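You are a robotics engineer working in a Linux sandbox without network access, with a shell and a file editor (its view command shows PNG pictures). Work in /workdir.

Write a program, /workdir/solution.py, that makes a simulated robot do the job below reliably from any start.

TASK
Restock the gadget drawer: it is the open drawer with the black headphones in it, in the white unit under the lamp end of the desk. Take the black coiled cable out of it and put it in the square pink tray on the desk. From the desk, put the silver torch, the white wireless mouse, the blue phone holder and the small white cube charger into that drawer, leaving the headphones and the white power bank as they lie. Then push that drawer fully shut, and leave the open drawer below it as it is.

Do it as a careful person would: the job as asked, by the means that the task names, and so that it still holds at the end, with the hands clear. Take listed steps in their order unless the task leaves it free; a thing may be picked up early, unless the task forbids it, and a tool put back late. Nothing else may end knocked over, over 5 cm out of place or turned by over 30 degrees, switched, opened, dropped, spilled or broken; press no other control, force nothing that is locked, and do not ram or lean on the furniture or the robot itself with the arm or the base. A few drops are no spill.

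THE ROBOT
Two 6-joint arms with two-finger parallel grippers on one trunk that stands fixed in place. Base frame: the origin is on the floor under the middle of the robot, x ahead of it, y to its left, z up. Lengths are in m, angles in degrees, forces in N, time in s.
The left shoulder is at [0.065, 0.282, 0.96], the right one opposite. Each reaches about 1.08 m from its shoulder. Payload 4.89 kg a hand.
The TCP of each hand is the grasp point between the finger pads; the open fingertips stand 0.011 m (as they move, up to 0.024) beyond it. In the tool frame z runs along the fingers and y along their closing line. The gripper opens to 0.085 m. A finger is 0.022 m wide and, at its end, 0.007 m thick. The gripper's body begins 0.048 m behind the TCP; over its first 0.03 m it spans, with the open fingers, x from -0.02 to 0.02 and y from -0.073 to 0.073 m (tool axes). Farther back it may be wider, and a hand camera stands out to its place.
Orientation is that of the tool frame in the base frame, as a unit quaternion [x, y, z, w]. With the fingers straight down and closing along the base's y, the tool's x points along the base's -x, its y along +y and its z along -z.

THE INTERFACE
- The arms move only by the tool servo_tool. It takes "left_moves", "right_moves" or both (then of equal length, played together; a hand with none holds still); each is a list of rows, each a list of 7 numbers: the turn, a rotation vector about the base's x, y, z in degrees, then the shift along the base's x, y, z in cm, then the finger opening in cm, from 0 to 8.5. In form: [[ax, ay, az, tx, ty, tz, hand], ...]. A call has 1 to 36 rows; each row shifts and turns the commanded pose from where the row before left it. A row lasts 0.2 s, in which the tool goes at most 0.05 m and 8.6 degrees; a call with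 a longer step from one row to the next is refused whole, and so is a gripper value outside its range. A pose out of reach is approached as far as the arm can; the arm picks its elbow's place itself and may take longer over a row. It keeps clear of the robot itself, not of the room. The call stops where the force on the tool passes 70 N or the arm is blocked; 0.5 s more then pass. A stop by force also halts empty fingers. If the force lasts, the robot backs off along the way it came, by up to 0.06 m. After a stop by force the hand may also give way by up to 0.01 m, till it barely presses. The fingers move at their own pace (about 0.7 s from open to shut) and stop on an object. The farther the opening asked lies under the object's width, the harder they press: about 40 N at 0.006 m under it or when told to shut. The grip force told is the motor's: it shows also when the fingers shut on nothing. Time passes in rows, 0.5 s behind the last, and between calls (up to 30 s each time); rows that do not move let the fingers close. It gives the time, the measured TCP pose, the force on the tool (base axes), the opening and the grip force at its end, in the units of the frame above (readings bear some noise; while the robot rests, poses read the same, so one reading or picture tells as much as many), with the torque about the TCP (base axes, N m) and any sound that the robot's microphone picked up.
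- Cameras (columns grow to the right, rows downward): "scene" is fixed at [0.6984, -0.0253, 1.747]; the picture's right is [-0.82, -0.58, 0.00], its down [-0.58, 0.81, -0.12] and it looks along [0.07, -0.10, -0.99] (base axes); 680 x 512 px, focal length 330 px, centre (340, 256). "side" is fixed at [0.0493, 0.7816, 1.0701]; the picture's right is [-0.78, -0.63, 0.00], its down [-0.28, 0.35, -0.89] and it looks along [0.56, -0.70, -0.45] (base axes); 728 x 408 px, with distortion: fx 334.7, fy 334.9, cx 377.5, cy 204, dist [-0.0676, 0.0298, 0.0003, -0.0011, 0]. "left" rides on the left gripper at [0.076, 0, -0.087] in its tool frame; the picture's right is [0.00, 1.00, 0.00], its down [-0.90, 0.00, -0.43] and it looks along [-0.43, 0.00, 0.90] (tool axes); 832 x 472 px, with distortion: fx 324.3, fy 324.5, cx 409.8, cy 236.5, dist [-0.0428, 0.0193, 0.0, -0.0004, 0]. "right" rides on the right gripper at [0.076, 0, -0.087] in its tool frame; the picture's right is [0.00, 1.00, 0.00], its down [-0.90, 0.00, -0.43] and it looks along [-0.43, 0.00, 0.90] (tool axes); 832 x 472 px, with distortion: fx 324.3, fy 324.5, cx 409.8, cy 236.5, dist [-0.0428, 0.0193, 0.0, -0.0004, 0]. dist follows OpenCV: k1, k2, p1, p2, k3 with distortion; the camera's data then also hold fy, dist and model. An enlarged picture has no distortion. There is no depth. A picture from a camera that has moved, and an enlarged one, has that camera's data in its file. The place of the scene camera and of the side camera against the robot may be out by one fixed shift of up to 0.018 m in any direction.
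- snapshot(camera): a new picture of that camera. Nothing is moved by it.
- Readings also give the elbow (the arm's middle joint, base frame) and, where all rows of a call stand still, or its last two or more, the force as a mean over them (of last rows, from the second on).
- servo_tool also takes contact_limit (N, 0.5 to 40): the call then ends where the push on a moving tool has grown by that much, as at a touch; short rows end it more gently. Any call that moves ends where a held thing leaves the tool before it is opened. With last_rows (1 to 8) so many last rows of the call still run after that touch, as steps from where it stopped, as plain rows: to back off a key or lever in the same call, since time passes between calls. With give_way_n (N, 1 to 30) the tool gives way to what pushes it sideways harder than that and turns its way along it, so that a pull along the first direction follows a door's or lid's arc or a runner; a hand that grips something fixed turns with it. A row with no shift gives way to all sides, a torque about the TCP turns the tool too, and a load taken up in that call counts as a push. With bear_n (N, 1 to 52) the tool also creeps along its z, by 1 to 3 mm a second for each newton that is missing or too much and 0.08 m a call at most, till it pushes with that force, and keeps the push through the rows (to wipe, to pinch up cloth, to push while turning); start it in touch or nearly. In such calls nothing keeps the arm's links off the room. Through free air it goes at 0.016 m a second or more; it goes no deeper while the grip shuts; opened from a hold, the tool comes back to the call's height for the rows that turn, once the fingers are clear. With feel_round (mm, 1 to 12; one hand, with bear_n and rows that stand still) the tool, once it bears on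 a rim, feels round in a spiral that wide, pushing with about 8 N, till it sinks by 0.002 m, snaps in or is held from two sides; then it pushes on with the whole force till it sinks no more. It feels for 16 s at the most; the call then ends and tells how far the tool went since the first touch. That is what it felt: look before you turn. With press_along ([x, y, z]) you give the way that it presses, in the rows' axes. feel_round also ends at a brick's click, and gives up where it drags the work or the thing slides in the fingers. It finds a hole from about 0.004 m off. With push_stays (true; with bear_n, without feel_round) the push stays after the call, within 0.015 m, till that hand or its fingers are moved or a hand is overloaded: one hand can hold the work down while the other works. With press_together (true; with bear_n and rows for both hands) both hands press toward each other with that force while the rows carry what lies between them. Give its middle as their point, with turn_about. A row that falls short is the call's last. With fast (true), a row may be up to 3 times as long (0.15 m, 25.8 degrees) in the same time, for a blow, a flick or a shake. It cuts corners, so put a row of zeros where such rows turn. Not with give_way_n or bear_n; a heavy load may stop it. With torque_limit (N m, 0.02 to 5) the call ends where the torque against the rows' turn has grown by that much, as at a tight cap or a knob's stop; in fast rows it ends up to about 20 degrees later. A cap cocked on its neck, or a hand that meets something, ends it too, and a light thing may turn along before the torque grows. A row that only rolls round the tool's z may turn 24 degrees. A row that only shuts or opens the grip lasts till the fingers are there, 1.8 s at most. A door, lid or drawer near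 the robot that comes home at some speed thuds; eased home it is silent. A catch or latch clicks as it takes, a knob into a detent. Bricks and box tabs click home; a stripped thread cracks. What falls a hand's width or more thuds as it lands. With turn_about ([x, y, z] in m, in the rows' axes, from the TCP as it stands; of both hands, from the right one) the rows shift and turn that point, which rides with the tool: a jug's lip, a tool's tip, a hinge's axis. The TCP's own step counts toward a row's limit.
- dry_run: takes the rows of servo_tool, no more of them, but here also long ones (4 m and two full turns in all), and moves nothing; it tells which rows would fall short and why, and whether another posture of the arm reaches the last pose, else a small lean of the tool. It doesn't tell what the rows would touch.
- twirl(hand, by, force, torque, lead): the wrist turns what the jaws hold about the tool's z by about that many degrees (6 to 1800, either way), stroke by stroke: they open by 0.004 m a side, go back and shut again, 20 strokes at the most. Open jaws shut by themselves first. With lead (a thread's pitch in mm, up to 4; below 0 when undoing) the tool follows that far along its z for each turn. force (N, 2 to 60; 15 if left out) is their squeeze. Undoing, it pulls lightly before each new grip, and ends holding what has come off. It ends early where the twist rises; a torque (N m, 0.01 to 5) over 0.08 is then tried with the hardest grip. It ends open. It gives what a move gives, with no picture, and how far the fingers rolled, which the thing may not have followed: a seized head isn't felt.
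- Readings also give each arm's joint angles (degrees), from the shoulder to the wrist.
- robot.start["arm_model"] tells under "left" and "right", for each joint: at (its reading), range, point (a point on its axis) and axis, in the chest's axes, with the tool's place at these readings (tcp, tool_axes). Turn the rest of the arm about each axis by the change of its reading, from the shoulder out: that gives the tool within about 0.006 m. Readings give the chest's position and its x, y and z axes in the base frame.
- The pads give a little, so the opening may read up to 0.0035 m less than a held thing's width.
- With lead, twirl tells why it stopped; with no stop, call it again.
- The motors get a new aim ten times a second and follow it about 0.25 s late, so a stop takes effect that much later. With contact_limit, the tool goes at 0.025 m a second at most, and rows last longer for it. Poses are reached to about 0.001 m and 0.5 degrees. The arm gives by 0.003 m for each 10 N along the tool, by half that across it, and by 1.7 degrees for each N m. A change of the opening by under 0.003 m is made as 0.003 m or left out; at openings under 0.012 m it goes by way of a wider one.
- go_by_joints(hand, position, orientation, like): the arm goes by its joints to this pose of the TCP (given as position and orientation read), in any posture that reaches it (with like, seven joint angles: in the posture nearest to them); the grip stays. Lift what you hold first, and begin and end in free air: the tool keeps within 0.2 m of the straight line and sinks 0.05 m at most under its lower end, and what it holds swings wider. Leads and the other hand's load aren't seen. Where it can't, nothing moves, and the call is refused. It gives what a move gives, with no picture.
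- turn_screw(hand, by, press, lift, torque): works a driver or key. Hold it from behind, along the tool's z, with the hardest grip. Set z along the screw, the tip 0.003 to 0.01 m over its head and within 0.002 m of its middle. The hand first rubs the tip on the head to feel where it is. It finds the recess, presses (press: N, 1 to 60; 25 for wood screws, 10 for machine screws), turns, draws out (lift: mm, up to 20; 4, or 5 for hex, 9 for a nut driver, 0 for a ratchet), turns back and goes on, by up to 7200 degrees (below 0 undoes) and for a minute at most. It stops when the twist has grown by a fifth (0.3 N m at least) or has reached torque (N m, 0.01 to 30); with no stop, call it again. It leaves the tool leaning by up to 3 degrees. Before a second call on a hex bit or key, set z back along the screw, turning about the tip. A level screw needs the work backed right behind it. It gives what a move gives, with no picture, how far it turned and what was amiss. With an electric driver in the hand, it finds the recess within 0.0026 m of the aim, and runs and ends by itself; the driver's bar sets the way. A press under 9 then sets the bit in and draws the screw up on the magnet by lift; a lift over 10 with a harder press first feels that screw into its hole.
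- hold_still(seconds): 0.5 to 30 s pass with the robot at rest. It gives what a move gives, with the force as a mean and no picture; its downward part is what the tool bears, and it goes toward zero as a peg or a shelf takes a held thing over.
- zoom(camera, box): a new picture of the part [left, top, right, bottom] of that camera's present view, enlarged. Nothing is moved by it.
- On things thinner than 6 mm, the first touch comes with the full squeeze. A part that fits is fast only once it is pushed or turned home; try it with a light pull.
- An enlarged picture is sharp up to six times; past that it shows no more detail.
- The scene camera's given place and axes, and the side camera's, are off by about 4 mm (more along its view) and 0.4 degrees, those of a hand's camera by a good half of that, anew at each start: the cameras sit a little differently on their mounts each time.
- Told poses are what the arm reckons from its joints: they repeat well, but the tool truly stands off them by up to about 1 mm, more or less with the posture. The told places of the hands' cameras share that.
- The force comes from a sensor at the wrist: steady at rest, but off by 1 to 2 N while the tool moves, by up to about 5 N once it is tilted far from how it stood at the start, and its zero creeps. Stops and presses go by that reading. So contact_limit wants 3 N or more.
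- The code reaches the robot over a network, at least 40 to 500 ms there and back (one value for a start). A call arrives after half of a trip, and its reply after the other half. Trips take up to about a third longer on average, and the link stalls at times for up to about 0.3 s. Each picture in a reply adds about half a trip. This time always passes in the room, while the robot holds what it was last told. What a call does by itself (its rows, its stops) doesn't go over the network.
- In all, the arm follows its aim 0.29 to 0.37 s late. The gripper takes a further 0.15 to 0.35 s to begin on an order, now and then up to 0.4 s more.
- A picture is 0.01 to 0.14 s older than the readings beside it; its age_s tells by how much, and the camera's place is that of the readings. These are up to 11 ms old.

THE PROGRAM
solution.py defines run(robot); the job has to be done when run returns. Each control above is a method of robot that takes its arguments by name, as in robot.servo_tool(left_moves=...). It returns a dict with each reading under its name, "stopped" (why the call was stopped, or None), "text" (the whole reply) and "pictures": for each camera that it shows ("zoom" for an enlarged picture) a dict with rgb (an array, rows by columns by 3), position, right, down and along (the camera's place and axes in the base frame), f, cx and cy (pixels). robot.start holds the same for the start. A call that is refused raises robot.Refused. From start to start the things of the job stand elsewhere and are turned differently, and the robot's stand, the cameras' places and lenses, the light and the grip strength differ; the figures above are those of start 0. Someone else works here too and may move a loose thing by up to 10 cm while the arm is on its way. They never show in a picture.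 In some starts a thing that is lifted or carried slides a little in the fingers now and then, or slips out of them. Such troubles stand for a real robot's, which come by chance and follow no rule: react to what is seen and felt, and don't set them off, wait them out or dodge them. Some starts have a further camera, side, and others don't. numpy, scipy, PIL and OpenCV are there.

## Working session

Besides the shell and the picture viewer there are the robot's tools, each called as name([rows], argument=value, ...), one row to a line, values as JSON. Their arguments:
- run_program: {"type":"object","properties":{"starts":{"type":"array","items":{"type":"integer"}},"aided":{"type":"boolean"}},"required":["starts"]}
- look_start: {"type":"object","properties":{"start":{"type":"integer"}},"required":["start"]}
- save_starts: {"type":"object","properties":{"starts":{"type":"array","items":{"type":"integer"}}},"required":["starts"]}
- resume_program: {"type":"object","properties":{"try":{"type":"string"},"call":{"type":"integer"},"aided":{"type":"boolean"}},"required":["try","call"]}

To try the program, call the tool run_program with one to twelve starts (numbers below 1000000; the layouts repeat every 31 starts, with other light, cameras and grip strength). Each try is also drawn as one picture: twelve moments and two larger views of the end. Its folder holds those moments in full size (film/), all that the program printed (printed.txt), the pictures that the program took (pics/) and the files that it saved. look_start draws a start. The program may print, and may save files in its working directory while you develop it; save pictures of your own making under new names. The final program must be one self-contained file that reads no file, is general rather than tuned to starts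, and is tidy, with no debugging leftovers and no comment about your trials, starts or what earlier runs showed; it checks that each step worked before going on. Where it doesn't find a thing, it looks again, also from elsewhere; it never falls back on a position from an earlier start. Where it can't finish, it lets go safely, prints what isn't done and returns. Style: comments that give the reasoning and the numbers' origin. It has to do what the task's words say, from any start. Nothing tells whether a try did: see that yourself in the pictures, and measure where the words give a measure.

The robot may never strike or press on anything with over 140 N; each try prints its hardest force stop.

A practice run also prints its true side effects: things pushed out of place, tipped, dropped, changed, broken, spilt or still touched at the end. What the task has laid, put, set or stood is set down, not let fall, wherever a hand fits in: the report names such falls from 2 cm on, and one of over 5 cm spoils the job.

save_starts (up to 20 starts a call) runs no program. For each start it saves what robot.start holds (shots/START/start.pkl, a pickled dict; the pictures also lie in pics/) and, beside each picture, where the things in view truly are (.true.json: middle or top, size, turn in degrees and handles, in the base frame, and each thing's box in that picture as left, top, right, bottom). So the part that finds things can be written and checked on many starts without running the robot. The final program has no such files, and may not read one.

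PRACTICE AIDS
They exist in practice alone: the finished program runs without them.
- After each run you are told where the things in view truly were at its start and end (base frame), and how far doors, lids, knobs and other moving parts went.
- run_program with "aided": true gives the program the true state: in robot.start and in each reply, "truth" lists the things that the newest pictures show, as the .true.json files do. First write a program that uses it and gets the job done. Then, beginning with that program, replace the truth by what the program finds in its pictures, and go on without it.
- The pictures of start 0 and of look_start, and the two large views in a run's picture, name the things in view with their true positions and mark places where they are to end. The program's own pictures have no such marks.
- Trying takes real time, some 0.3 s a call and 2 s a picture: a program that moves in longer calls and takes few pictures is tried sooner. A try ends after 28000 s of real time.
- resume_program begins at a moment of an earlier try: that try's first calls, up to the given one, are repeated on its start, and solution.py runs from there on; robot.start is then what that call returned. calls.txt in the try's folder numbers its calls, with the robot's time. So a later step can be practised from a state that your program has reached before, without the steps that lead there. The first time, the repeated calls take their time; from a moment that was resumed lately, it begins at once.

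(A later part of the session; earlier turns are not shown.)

```bash
cd /workdir; cat dev/p2a.py; cat dev/vt.py; cat dev/aid.py
```

```text
# ----------------------------------------------------------------------------------------------
# Pictures. Places in a level plane are complex numbers x + iy here, which keeps turning short.
# ----------------------------------------------------------------------------------------------
def as_complex(xy):
    xy = np.asarray(xy, np.float32)
    return xy[..., 0] + 1j * xy[..., 1]


def ramp(value, low, high):
    return np.clip((value - low) / (high - low), 0, 1)


def blurred(image, sigma):
    return cv2.GaussianBlur(image, (0, 0), sigma)


class Camera:
    """A hand's camera. It sits a few millimetres off its told place; its own fingers show how."""
    MOUNT = np.array([0.076, 0, -0.087])              # place and axes from the robot's data
    AXES = np.array([[0, 1, 0], [-0.9026, 0, -0.4305], [-0.4305, 0, 0.9026]])
    # Edges of an open finger's pad as they appear in pictures, in the tool frame: from, to, and
    # the way to the brighter side.
    PAD_EDGES = np.array([[[-0.0126, 0.0435, -0.020], [-0.0126, 0.0435, 0.007], [-1, 0, 0]],
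                          [[-0.0070, 0.0435, 0.0128], [0.0070, 0.0435, 0.0128], [0, 0, 1]],
                          [[0.0085, 0.0457, -0.022], [0.0085, 0.0457, 0.007], [0, 1, 0]],
                          [[0.0045, 0.0465, -0.0242], [0.0045, 0.0495, -0.0242], [1, 0, 0]]])

    def __init__(self, picture):
        self.focal = np.array([picture["f"], picture.get("fy", picture["f"])])
        self.centre = np.array([picture["cx"], picture["cy"]])
        self.distortion = picture.get("dist", [0.0] * 5)
        self.shift = np.zeros(3)
        self.samples = []

    def pixels(self, rays):
        """Where rays in the camera's axes meet the picture, by OpenCV's model of the lens."""
        x, y, depth = np.moveaxis(rays, -1, 0)
        x, y = (np.clip(value / np.maximum(depth, 1e-3), -2, 2) for value in (x, y))
        k1, k2, p1, p2, k3 = self.distortion
        r2 = x * x + y * y
        bulge = 1 + r2 * (k1 + r2 * (k2 + r2 * k3)) + 2 * (p1 * y + p2 * x)
        pixels = np.stack([x * bulge + p2 * r2, y * bulge + p1 * r2], -1) * self.focal + self.centre
        return pixels.astype(np.float32)

    def calibrate(self, picture):
        """Fits the pads' edges in a picture of the open fingers.

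        In the brightest of three pictures, nothing dark lies behind the black pads.
        """
        if len(self.samples) == 3:
            return
        self.samples.append(picture["rgb"].mean(2, dtype=np.float32))
        grey = blurred(np.max(self.samples, 0), 1.0)
        points = both_sides(np.vstack([np.linspace(a, b, 10) + side * 0.0005 * normal
                                       for side in (1, -1) for a, b, normal in self.PAD_EDGES]))

        def contrast(shifts):
            where = self.pixels((points - self.MOUNT - shifts[:, None]) @ self.AXES.T)
            values = cv2.remap(grey, where, None, cv2.INTER_LINEAR).reshape(len(shifts), 2, 2, -1)
            return np.sqrt(np.maximum(0, values[:, :, 0] - values[:, :, 1])).mean((1, 2))

        self.shift = np.zeros(3)
        for steps in (np.arange(-10, 11) * 0.0008, np.arange(-4, 5) * 0.0002):
            shifts = self.shift + grid(steps, steps, steps)
            self.shift = shifts[in_parts(contrast, shifts, 500).argmax()]

    def unhidden(self, shape, opening):
        """Mask of the pixels that the hand itself, as boxes round its parts, leaves free."""
        tip, half = tip_reach(opening), opening / 2
        pad = grid([-0.013, 0.009], [half + 0.001, half + 0.009], [tip + 0.002, tip - 0.036])
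        back = grid([-0.010, 0.008], [half + 0.005, half + 0.017], [tip - 0.012, tip - 0.04])
        joint = grid([-0.019, 0.016], [half + 0.002, half + 0.028], [tip - 0.044])
        root = grid([-0.019, 0.016], [0.008, 0.066 + 0.15 * opening], [-0.062 - 0.25 * opening])
        palm = grid([-0.018, 0.018], [0, 0.04], [-0.052, -0.06])
        mask = np.ones(shape, np.uint8)
        for part, side in itertools.product((pad, back, np.vstack([joint, root]), palm), (1, -1)):
            corners = self.pixels((part * [1, side, 1] - self.MOUNT - self.shift) @ self.AXES.T)
            cv2.fillConvexPoly(mask, cv2.convexHull(corners.astype(np.int32)), 0)
        return cv2.erode(mask, np.ones((7, 7)))


class View:
    """One picture of a hand's camera."""

    def __init__(self, camera, picture, opening):
        self.camera, self.told_position = camera, picture["position"]
        self.axes = np.array([picture[key] for key in ("right", "down", "along")])
        rgb = picture["rgb"].astype(np.float32)
        self.unhidden = camera.unhidden(rgb.shape[:2], opening)
        # Desk and drawer are white, and fill much of every picture: they give the exposure and
        # the colour cast.
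        pixels = rgb[::4, ::4][self.unhidden[::4, ::4] > 0]
        pale = (np.ptp(pixels, axis=1) < 0.16 * pixels.max(1)) & (pixels.min(1) > 90)
        pixels = pixels[pale] if pale.sum() > 200 else pixels
        unclipped = pixels[pixels.max(1) <= max(250, np.percentile(pixels.max(1), 10))]
        cast = np.median(unclipped / unclipped.mean(1, keepdims=True).clip(1), axis=0)
        balanced = rgb / (cast * np.median(pixels)).astype(np.float32)
        # Where the picture is burnt out its colour means nothing.
        burnt = ramp(rgb.min(2, keepdims=True), 228, 245)
        balanced += burnt * (balanced.mean(2, keepdims=True) - balanced)
        self.rgb = blurred(balanced, 0.6).astype(np.float16)
        self.unburnt = self.unhidden * (blurred(rgb.min(2), 1.0) < 250)

    @property
    def position(self):
        return self.told_position + self.camera.AXES @ self.camera.shift @ self.axes

    def project(self, points):
        return self.camera.pixels((points - self.position) @ self.axes.T)

    def masks_at(self, pixels):
        return [cv2.remap(mask, pixels, None, cv2.INTER_NEAREST)
                for mask in (self.unhidden, self.unburnt)]

    def is_burnt_at(self, pose):
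        """Whether so much round a pose is plain white that a pale thing may not show in it."""
        steps = np.arange(-0.05, 0.051, 0.005)
        points = at_height(pose[:2] + grid(steps, steps), pose[2])
        unhidden, unburnt = self.masks_at(self.project(points[None]))
        return unburnt.sum() < 0.55 * unhidden.sum()

    def hide(self, name, pose):
        """Leaves out of the picture from now on what a thing covers."""
        outline = to_world(pose, THINGS[name].outline * 1.1)
        corners = np.vstack([at_height(outline, pose[2] + z) for z in (0, THINGS[name].height)])
        hull = cv2.convexHull(self.project(corners).astype(np.int32))
        cv2.fillConvexPoly(self.unhidden, hull, 0)


def slope(layer, sigma, faint):
    """Direction of rise at edges, about 1 long wherever the rise is well over faint.

    White things on white have no strong edges, so any clear one counts in full. The part of a
    rise that is much wider than sigma is taken off: that is the soft shadow round every thing.
    """
    band = blurred(layer, sigma) - 0.9 * blurred(layer, 3 * sigma)
    rise = (cv2.Sobel(band, -1, 1, 0) + 1j * cv2.Sobel(band, -1, 0, 1)) * (sigma / 8)
    size = abs(rise)
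    around = cv2.dilate(size, np.ones((1 + 2 * int(2 * sigma),) * 2))
    return rise * size / (around ** 2 + faint ** 2)


def features(rgb, soft):
    """Named maps of a picture in which white is about 1. Their values stay within -1 and 1.

    Each ramp starts over the pictures' grain and colour noise, and is full for the thing that it
    is meant for. Sizes are pixels, so millimetres: the mouse's seams are up to 4 mm wide, the
    torch's grooves and the charger's prongs under 2 mm.
    """
    def softened(layer):
        return blurred(layer, 2) if soft else layer

    grey = rgb.mean(2)
    yield "seen", np.ones_like(grey)
    brighter = slope(grey, 1.2, 0.004)
    yield "brighter", slope(grey, 2.4, 0.004) if soft else brighter
    yield "warmer", slope(rgb[..., 0] - rgb[..., 2], 2.4 if soft else 1.2, 0.008)
    yield "busy", softened(ramp(cv2.dilate(abs(brighter), np.ones((3, 3))), 0.4, 0.8))
    # With its angle doubled, a slope no longer tells the bright side from the dark.
    doubled = (brighter ** 2 / (abs(brighter) + 0.05))[..., None].view(np.float32)
    yield "edge", blurred(doubled, 2.6 if soft else 0.6).view(np.complex64)[..., 0]
    band = blurred(grey, 1.5) - blurred(grey, 7)
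    yield "glow", softened(np.clip(band / (np.sqrt(blurred(band * band, 6)) + 0.008), -1, 1))
    # Thin lines are what a closing or an opening takes out of the picture.
    closed = cv2.morphologyEx(grey, cv2.MORPH_CLOSE, np.ones((9, 9)))
    yield "seam", softened(blurred(ramp(1 - grey / (closed + 0.01), 0.06, 0.25), 0.7))
    closed = cv2.morphologyEx(grey, cv2.MORPH_CLOSE, np.ones((5, 5)))
    yield "groove", softened(blurred(ramp(closed - grey, 0.02, 0.07), 0.7))
    opened = cv2.morphologyEx(grey, cv2.MORPH_OPEN, np.ones((5, 5)))
    yield "glint", softened(blurred(ramp(grey - opened, 0.012, 0.05), 0.7))
    red, green, blue = cv2.split(blurred(rgb, 0.8))
    top = np.maximum(np.maximum(red, green), blue)
    scale = top + 0.1
    colourful = (top - np.minimum(np.minimum(red, green), blue)) / scale
    yield "dark", softened(ramp(top, 0.62, 0.42))
    yield "tint", softened(ramp(colourful, 0.09, 0.17))
    yield "gaudy", softened(ramp(colourful, 0.35, 0.45))
    yield "blue", softened(ramp((blue - red) / scale, 0.2, 0.35))
    yield "pink", softened(ramp((red - green) / scale, 0.07, 0.16))
    yield "rose", softened(ramp((np.minimum(red, blue) - green) / scale, 0.015, 0.045))
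    yield "green", softened(ramp((green - np.maximum(red, blue)) / scale, 0.06, 0.16))


class Sheet:
    """A view laid flat on a level plane, a pixel to the millimetre, as maps of what is seen.

    A soft sheet has blurred maps of half that fineness, in which a rough search in steps of some
    millimetres still finds things. Maps are kept as bytes: a whole desk has many pixels.
    """
    ZERO, ONE = 128, 120
    OPPOSITE = {"darker": "brighter", "cooler": "warmer"}

    def __init__(self, view, z, low, high, soft=False):
        self.z, self.corner, self.soft = z, as_complex(low), soft
        self.nadir, self.altitude = as_complex(view.position), np.float32(view.position[2] - z)
        self.pixel = 0.002 if soft else 0.001
        xs, ys = (np.arange(a, b, 0.001) for a, b in zip(low, high))
        where = in_parts(lambda some: view.project(
            np.stack(np.broadcast_arrays(xs, some[:, None], z), -1)), ys, 100)
        rgb = cv2.remap(view.rgb.astype(np.float32), where, None, cv2.INTER_LINEAR,
                        borderMode=cv2.BORDER_REPLICATE)
        unhidden, unburnt = view.masks_at(where)
        self.seen = cv2.erode(unhidden, np.ones((5, 5), np.uint8))
        self.maps = {}
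        self.keep("unburnt", unburnt.astype(np.float32))
        for name, layer in features(rgb, soft):
            self.keep(name, layer)

    def keep(self, name, layer):
        thin = (slice(None, None, 1 + self.soft),) * 2
        channels = (layer[thin] * self.seen[thin])[..., None].view(np.float32)
        self.maps[name] = cv2.convertScaleAbs(channels, alpha=self.ONE, beta=self.ZERO)

    def read(self, name, places):
        """A map's values at a table of places, given from the point under the camera."""
        if name in self.OPPOSITE:
            return -self.read(self.OPPOSITE[name], places)
        where = ((places + (self.nadir - self.corner)) * (1 / self.pixel)).astype(np.complex64)
        values = cv2.remap(self.maps[name], where[..., None].view(np.float32), None,
                           cv2.INTER_LINEAR, borderValue=(self.ZERO,) * 4)
        values = (values - np.float32(self.ZERO)) * (1 / self.ONE)
        return values.view(np.complex64)[..., 0] if values.ndim == 3 else values

    def mean_near(self, name, side, places):
        """A map's mean in squares round some places."""
        if (name, side) not in self.maps:
            self.maps[name, side] = cv2.blur(self.maps[name], (int(side / self.pixel),) * 2)
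        padded = np.pad(places, (0, -len(places) % 100)).reshape(-1, 100)     # for cv2.remap
        return self.read((name, side), padded).ravel()[:len(places)]

    def vote(self, places):
        """How much this view counts at some places: most if it is near and not burnt out."""
        places = places - self.nadir
        distance = abs(places) ** 2 + self.altitude ** 2
        return ((0.02 + self.mean_near("seen", 0.04, places))
                * (0.1 + self.mean_near("unburnt", 0.08, places)) / distance ** 2)

    def cover(self, layer, outline, height):
        """Paints into a layer what an upright thing covers."""
        zooms = np.array([[1], [self.altitude / (self.altitude - height)]])
        places = (as_complex(outline) - self.nadir) * zooms + self.nadir - self.corner
        pixels = np.c_[places.real.ravel(), places.imag.ravel()] / self.pixel
        cv2.fillConvexPoly(layer, cv2.convexHull(pixels.astype(np.int32)), 1)


def dotted(corners, spacing):
    """Points along a line, and the normals on its right: outward, if it runs anticlockwise."""
    corners = as_complex(corners)
    sides = np.diff(corners)
    ends = np.cumsum(abs(sides))
    count = max(2, round(ends[-1] / spacing))
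    at = (np.arange(count, dtype=np.float32) + 0.5) / count * ends[-1]
    side = np.searchsorted(ends, at)
    direction = sides[side] / abs(sides[side])
    return corners[1:][side] - (ends[side] - at) * direction, -1j * direction


class Rim:
    """Lines of a thing's silhouette, and how the picture changes in crossing them inward.

    Its profile lists (inset, height) pairs; the camera sees whichever stands out farthest.
    """

    def __init__(self, lines, profile, change, weight, spacing=0.005):
        self.points, self.normals = np.hstack([dotted(corners, spacing) for corners in lines])
        self.profile, self.change, self.weight = np.array(profile, np.float32), change, weight

    def rate(self, sheet, at, turn, lift):
        """The rating of each pose, and the share of the lines that is in sight."""
        thin = slice(None, None, 2 if sheet.soft and len(self.points) > 16 else 1)
        normal, foot = self.normals[thin] * turn, at + self.points[thin] * turn
        out = (foot * normal.conj()).real
        rim = farthest = None
        for inset, height in self.profile:
            zoom = sheet.altitude / (sheet.altitude - height - lift)
            layer, reach = (foot - inset * normal) * zoom, (out - inset) * zoom
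            rim = layer if rim is None else np.where(reach > farthest, layer, rim)
            farthest = reach if farthest is None else np.maximum(reach, farthest)
        inward = normal ** 2 if self.change == "edge" else -normal
        rating = (sheet.read(self.change, rim) * inward.conj()).real
        return rating.mean(1), sheet.read("seen", rim).mean(1)


class Marks:
    """Points on or beside a thing, as x, y, height, where a map should be high, or low."""

    def __init__(self, points, colour, weight):
        points = np.array(points, np.float32)
        self.points, self.heights = as_complex(points), points[:, 2]
        self.colour, self.weight = colour, weight

    def rate(self, sheet, at, turn, lift):
        zoom = sheet.altitude / (sheet.altitude - self.heights - lift)
        places = (at + self.points * turn) * zoom
        return sheet.read(self.colour, places).mean(1), sheet.read("seen", places).mean(1)


def likeness(parts, sheets, poses):
    """How well a thing in each of the poses explains the sheets, from about 0 to 1."""
    poses = np.asarray(poses, np.float32).reshape(-1, 4)
    centres, turns = as_complex(poses), np.exp(1j * np.radians(poses[:, 3]))
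    votes = np.array([sheet.vote(centres) for sheet in sheets])
    votes /= votes.max(0)
    sums = np.zeros((len(parts), 2, len(poses)), np.float32)
    for sheet, vote in zip(sheets, votes):
        chosen = np.flatnonzero(vote > (0.7 if sheet.soft else 0.25))
        if len(chosen):
            where = (centres[chosen, None] - sheet.nadir, turns[chosen, None],
                     poses[chosen, 2:3] - np.float32(sheet.z))
            for total, part in zip(sums, parts):
                total[:, chosen] += vote[chosen] * np.array(part.rate(sheet, *where))
    # What is hidden speaks neither for nor against a pose, as long as most of it is seen.
    return np.array([part.weight for part in parts]) @ (sums[:, 0] / np.maximum(sums[:, 1], 0.7))


def refined(parts, sheets, pose, size):
    """Climbs from a pose to the best one near it. Size is how far the thing's ends stand out."""
    for step, count in ((0.0015, 4), (0.001, 1), (0.0005, 2)):
        steps = np.arange(-count, count + 1) * step
        moves = grid(steps, steps, [0], np.degrees(steps / size))
        for _ in range(3):
            ratings = likeness(parts, sheets, pose + moves)
            pose = pose + moves[ratings.argmax()]
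            if abs(moves[ratings.argmax()] / moves.max(0).clip(1e-9)).max() < 1:
                break
    return pose, ratings.max()


def rough_fits(parts, sheets, poses, size, period=360.0, most=6, doubt=lambda poses: 0.0):
    """The likeliest few of the poses that are unlike each other.

    Most poses lie on the bare desk, so after each part of the looks the worse half is dropped.
    """
    ratings = np.zeros(len(poses), np.float32)
    for part in parts:
        ratings += in_parts(lambda some: likeness([part], sheets, some), poses, 8000)
        kept = np.sort(np.argsort(-ratings)[:max(8000, len(poses) // 2)])
        poses, ratings = poses[kept], ratings[kept]
    ratings -= in_parts(lambda some: doubt(some) + np.zeros(len(some)), poses)
    fits = []
    for _ in range(most):
        fits.append(poses[ratings.argmax()].astype(float).round(5))
        ratings[(np.linalg.norm(poses[:, :2] - fits[-1][:2], axis=1) < 0.01)
                & (abs(wrap(poses[:, 3] - fits[-1][3], period)) < np.degrees(0.014 / size))] = -9
    return fits
import sys,time,glob,os; sys.path.insert(0,'/workdir/dev')
import numpy; numpy.set_printoptions(suppress=True,linewidth=200,precision=4)
for f in ('p1_core','p2a','p2b','p2c','p3_plan'): exec(open(f'/workdir/dev/{f}.py').read())
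import ds
from mont import mont
import pickle
_C=pickle.load(open('/tmp/cams.pkl','rb')) if os.path.exists('/tmp/cams.pkl') else {}
def view(l):
    k=(l['run'],l['arm']); p=ds.picture(l['file']); c=Camera(p)
    if k not in _C:
        for m in [m for m in ds.looks(l['run']) if m['arm']==l['arm']][:3]: c.calibrate(ds.picture(m['file']))
        _C[k]=c.shift; pickle.dump(_C,open('/tmp/cams.pkl','wb'))
    c.shift=_C[k]
    return View(c,p,l['width'])
def u8(a): return (np.clip(a,0,1)*255).astype(np.uint8)
def tile(ims,cols,out):
    h=max(i.shape[0] for i in ims); w=max(i.shape[1] for i in ims)
    o=np.zeros((-(-len(ims)//cols)*h,cols*w,3),np.uint8)
    for k,i in enumerate(ims):
        if i.ndim==2: i=np.dstack([i]*3)
        o[k//cols*h:k//cols*h+i.shape[0],k%cols*w:k%cols*w+i.shape[1]]=i
    cv2.imwrite(out,o[...,::-1])
def edgepic(e):
    hsv=np.dstack([(np.angle(e)%(2*np.pi))/(2*np.pi)*179,np.full(e.shape,255),np.clip(abs(e),0,1)*255]).astype(np.uint8)
    return cv2.cvtColor(hsv,cv2.COLOR_HSV2RGB)
exec(open('/workdir/dev/aid.py').read().split("class _Robot")[0].split("np.set_printoptions")[1].split('\n',1)[1])
RUNS=[os.path.basename(r) for r in sorted(glob.glob('/workdir/runs/0*')) if os.path.exists(r+'/log.pkl') and 9<=int(os.path.basename(r)[:3])<=int(os.environ.get("LAST",12))]
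def size(name): return np.linalg.norm(THINGS[name].outline,axis=1).max()
def sheet_at(v,p,r=.17):
    z=DESK_Z if p[2]>.6 else DRAWER_Z; sh=Sheet(v,z,p[:2]-r,p[:2]+r)
    x,y=np.meshgrid(*(np.arange(a,b,.001) for a,b in zip(p[:2]-r,p[:2]+r))); sh.rgb=cv2.remap(v.rgb.astype(np.float32),v.project(np.stack([x,y,np.full_like(x,z)],-1)),None,cv2.INTER_LINEAR); return sh
def draw(sh,parts,pose,im=None,k=3,col=(255,0,0)):
    if im is None: im=cv2.resize(u8(sh.rgb*.75),None,fx=k,fy=k,interpolation=cv2.INTER_CUBIC)
    class Spy:
        altitude=sh.altitude; soft=False
        def read(s,name,places,soft=False):
            if name=='seen':
                for q in ((places+sh.nadir-sh.corner)/sh.pixel).ravel(): cv2.circle(im,(int((q.real+.5)*k),int((q.imag+.5)*k)),1,col,-1)
            return sh.read(name,places)
    p=np.array(pose,np.float32)[None]
    for part in parts: part.rate(Spy(),as_complex(p)[:,None]-sh.nadir,np.exp(1j*np.radians(p[:,3:])),p[:,2:3]-np.float32(sh.z))
    return im


# ============================ dev only: logging and truth ============================
import pickle as _pk, sys as _sys
_print = print; _trace_file = open('trace.txt', 'w'); _servo_file = open('servo.txt', 'w')
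def print(*a):
    _print(*a, file=_trace_file, flush=True)
    t = ' '.join(map(str, a))
    if not t.startswith(('[', ' ', 'drawer')): _print(t)
np.set_printoptions(suppress=True, linewidth=200, precision=4)
_N = {CABLE:'coiled cable',TORCH:'torch',MOUSE:'white wireless mouse',HOLDER:'blue phone holder',CHARGER:'small white charger',TRAY:'pink tray',MUG:'mug',BOTTLE:'water bottle',HEADPHONES:'headphones',POWER_BANK:'power bank'}
def _things(reply):
    t = reply.get('truth')
    if t is None: return {}
    t = t['things'] if isinstance(t, dict) else t
    return {x['name']: x for x in t if 'centre' in x}
def _pose(T, name):
    t = T.get(_N[name])
    if t is None: return None
    yaw = t['yaw'] + {TRAY: 90, POWER_BANK: 90, HEADPHONES: 90}.get(name, 0)
    z = t['foot_top_z'][0]
    for s in (DRAWER_Z, DESK_Z, DESK_Z + TRAY_FLOOR):
        if abs(z - s) < 0.0021: z = s
    return np.array([*t['centre'][:2], z, yaw], float)

class _Robot:
    """counts calls, keeps the last snapshot's truth"""
    def __init__(s, robot):
        s._r, s.start, s.Refused, s.n, s.last = robot, robot.start, robot.Refused, 0, None
    def __getattr__(s, k):
        f = getattr(s._r, k)
        def call(**a):
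            s.n += 1
            r = f(**a); s.last = r
            if k == 'servo_tool':
                h = 'left' if 'left_moves' in a else 'right'
                _print(s.n, r['clock'], h, r[h+'_position'], 'F', r[h+'_force'], 'w', r[h+'_gripper_width'], r[h+'_gripper_force'], 'ask', round(a[h+'_moves'][-1][6], 1), 'rows', len(a[h+'_moves']), (r['stopped'] or '')[:70], file=_servo_file, flush=True)
            if k == 'servo_tool' and (r['stopped'] and 'as much as was asked' not in r['stopped'] or 'heard' in r['text'] or 'out of reach' in r['text']):
                h = 'left' if 'left_moves' in a else 'right'
                print(f'   [{s.n}] t={r["clock"]} {h} at', r[h+'_position'], 'F', r[h+'_force'], 'w', r[h+'_gripper_width'], '|', str(r['stopped'])[:95], [l for l in r['text'].split('\n') if 'heard' in l or 'out of reach' in l])
            if k == 'dry_run' and 'fall short' in r['text']: print(f'   [{s.n}] dry:', r['text'][:200].replace('\n', ' '))
            return r
        return call

_LOG = []
_look0 = Eyes.look
def _look(self, arm):
    view = _look0(self, arm); held = _sys._getframe(1).f_locals.get('held') if _sys._getframe(1).f_code.co_name == 'lay' else None
    rb = self.link.robot
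    view.T = _things(rb.last)
    f = _sys._getframe(1); chain = []
    while f and len(chain) < 3:
        chain.append(f.f_code.co_name); f = f.f_back
    names = [v for v in (_sys._getframe(1).f_locals.get('name'), getattr(_sys._getframe(1).f_locals.get('held'), 'name', None)) if v]
    _LOG.append(dict(n=rb.n, arm=arm.name, chain=chain, name=names[0] if names else None, truth=view.T, stance=arm.stance, width=arm.reading('gripper_width'),
        held=None if held is None else dict(name=held.name, pose=held.pose.copy(), stance=held.stance.copy(), width=held.width),
        state={k: v for k, v in self.link.state.items() if k not in ('pictures', 'truth', 'text', 'arm_model')},
        poses={k: v.copy() for k, v in self.room.poses.items()}, drawer=self.room.drawer, desk=self.room.desk))
    return view
Eyes.look = _look

def _trace(cls, name, show=lambda r: ''):
    f = getattr(cls, name)
    def g(self, *a, **k):
        r = f(self, *a, **k)
        print(f'[{self.link.robot.n}] t={self.link.state["clock"]} {name}', *[x for x in a if isinstance(x, str)], show(r))
        return r
    setattr(cls, name, g)
_g = lambda r: f'{r[0].name} stance {r[1].stance[:3].round(3)} {r[1].stance[3:].round()} open {r[1].opening:.3f} w {r[1].width} cost {r[1].cost:.1f} gripw {r[0].reading("gripper_width")}' + ('' if r[1].drag_to is None else f' DRAG {(r[1].drag_to - r[1].pose)[:2].round(3)}')
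_trace(Job, 'approach', _g); _trace(Job, 'shut_drawer'); _trace(Job, 'drag')
_take0 = Job.take
def _take(self, arm, grasp):
    _take0(self, arm, grasp)
    print(f'[{self.link.robot.n}] t={self.link.state["clock"]} take {grasp.name}', _g((arm, grasp)))
Job.take = _take


_note0 = Eyes.note
def _note(self, name, pose, rating, margin=0.0):
    if _AID and margin and _sys._getframe(1).f_code.co_name == 'survey': margin = 9
    ok = _note0(self, name, pose, rating, margin)
    T = {}
    for l in _LOG[-6:]: T.update(l['truth'])
    p = _pose(T, name)
    print('      note', _sys._getframe(1).f_code.co_name, name, None if pose is None else pose.round(3), f'{rating:.2f}', 'ok' if ok else 'REJECTED',
          *([] if p is None or pose is None else ['err', np.r_[(pose - p)[:3] * 1000, wrap(pose[3] - p[3], LOOKS[name].period)].round(1)]))
    return ok
Eyes.note = _note
_trace(Eyes, 'still_there', str); _trace(Eyes, 'drawer_gap', str); _trace(Eyes, 'find_furniture', str)
_rel0 = Job.release
def _rel(self, arm, held, target):
    print('      release', held.name, target.round(3), 'early', round(arm.stance[2] - held.stances_for(target)[2], 4))
    return _rel0(self, arm, held, target)
Job.release = _rel

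_run0 = run
def run(robot):
    try:
        _run0(_Robot(robot))
    finally:
        _pk.dump(_LOG, open('log.pkl', 'wb'))
```

```bash
cd /workdir; export OMP_NUM_THREADS=1; cat dev/ed.py; LAST=28 python3 dev/t24.py; grep -n "fit_near\|Eyes\." dev/fz.py
```

```text
import os; os.chdir('/workdir/dev')
def sub(p,a,b):
    s=open(p).read(); assert s.count(a)==1,(p,a,s.count(a)); open(p,'w').write(s.replace(a,b))
def between(p,a,b,new):
    s=open(p).read(); i=s.index(a); j=s.index(b,i) if b else len(s); open(p,'w').write(s[:i]+new+s[j:])
edge0 edgeS edge2 warmer brighter | busy seam dark tint rose | rimbusy
114 163 0.72 [0.34 0.34 0.33 0.   0.06 0.13 0.   0.   0.   0.   0.59] err [-1. -1.  0.  1.] [1.068 1.054 1.065]
114 163 0.55 [ 0.35  0.32  0.31 -0.01 -0.09  0.14  0.    0.    0.    0.    0.72] err [-3. -1.  0. -2.] [1.112 1.095 1.11 ]
0 163 0.72 [0.4  0.41 0.44 0.01 0.34 0.02 0.   0.   0.   0.   0.73] err [5. 3. 0. 3.] [1.015 1.003 1.015]
0 163 0.55 [ 0.39  0.41  0.39 -0.01  0.2   0.17  0.    0.    0.    0.01  0.7 ] err [4. 4. 0. 5.] [1.081 1.068 1.086]
3 144 0.72 [0.22 0.24 0.22 0.   0.05 0.2  0.05 0.05 0.   0.03 0.63] err [ 8.  1.  0. -3.] [1.018 1.002 1.014]
3 144 0.55 [0.2  0.21 0.25 0.01 0.02 0.22 0.04 0.   0.   0.   0.57] err [-4.  3.  0.  6.] [1.068 1.053 1.066]
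4 163 0.72 [0.48 0.5  0.4  0.17 0.55 0.   0.   0.   0.   0.   0.8 ] err [ 1. -5.  0.  1.] [1.102 1.092 1.067]
4 163 0.55 [0.45 0.45 0.4  0.09 0.16 0.02 0.   0.   0.   0.   0.81] err [ 3. -7.  0.  6.] [1.178 1.161 1.167]
5 157 0.72 [0.39 0.37 0.39 0.02 0.34 0.   0.   0.   0.   0.   0.75] err [ 5. -2.  0.  1.] [1.049 1.038 1.054]
5 157 0.55 [0.31 0.36 0.33 0.05 0.26 0.06 0.   0.   0.   0.01 0.73] err [ 5. -1.  0.  3.] [1.09  1.074 1.089]
6 163 0.72 [ 0.4   0.4   0.42 -0.02  0.25  0.09  0.    0.    0.    0.    0.76] err [ 3. -3.  0. -5.] [1.101 1.089 1.091]
6 163 0.55 [ 0.39  0.37  0.42 -0.02  0.05  0.19  0.    0.    0.    0.    0.75] err [ 1. -2.  0. -1.] [1.138 1.125 1.139]
122:def fit_near(name,views,pose): return (noisy(W.true.poses[name]),.8) if seen(name,views,pose,.015) else (pose,.1)
135:Eyes.look=look; Eyes.find_furniture=ff; Eyes.survey=survey; Eyes.drawer_gap=lambda s,v:0. if W.shut else .05
136:Eyes.find_near=lambda s,name,v,pose:(noisy(W.true.poses[name]),.8) if seen(name,[v],pose,.13) else (None,0.)
137:Eyes.fit_at=lambda s,name,v,pose:(*fit_near(name,[v],pose),float(v.sees(pose)))
138:Eyes.update_held=lambda s,h,st,v:s.refresh(v)
139:Eyes.mark_clutter=lambda s,v:setattr(s.room,'clutter',W.true.clutter)
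140:Eyes.survey_drawer=lambda s,views,names:s.survey(views,[n for n in IN_DRAWER if n in names],DRAWER_Z)
```

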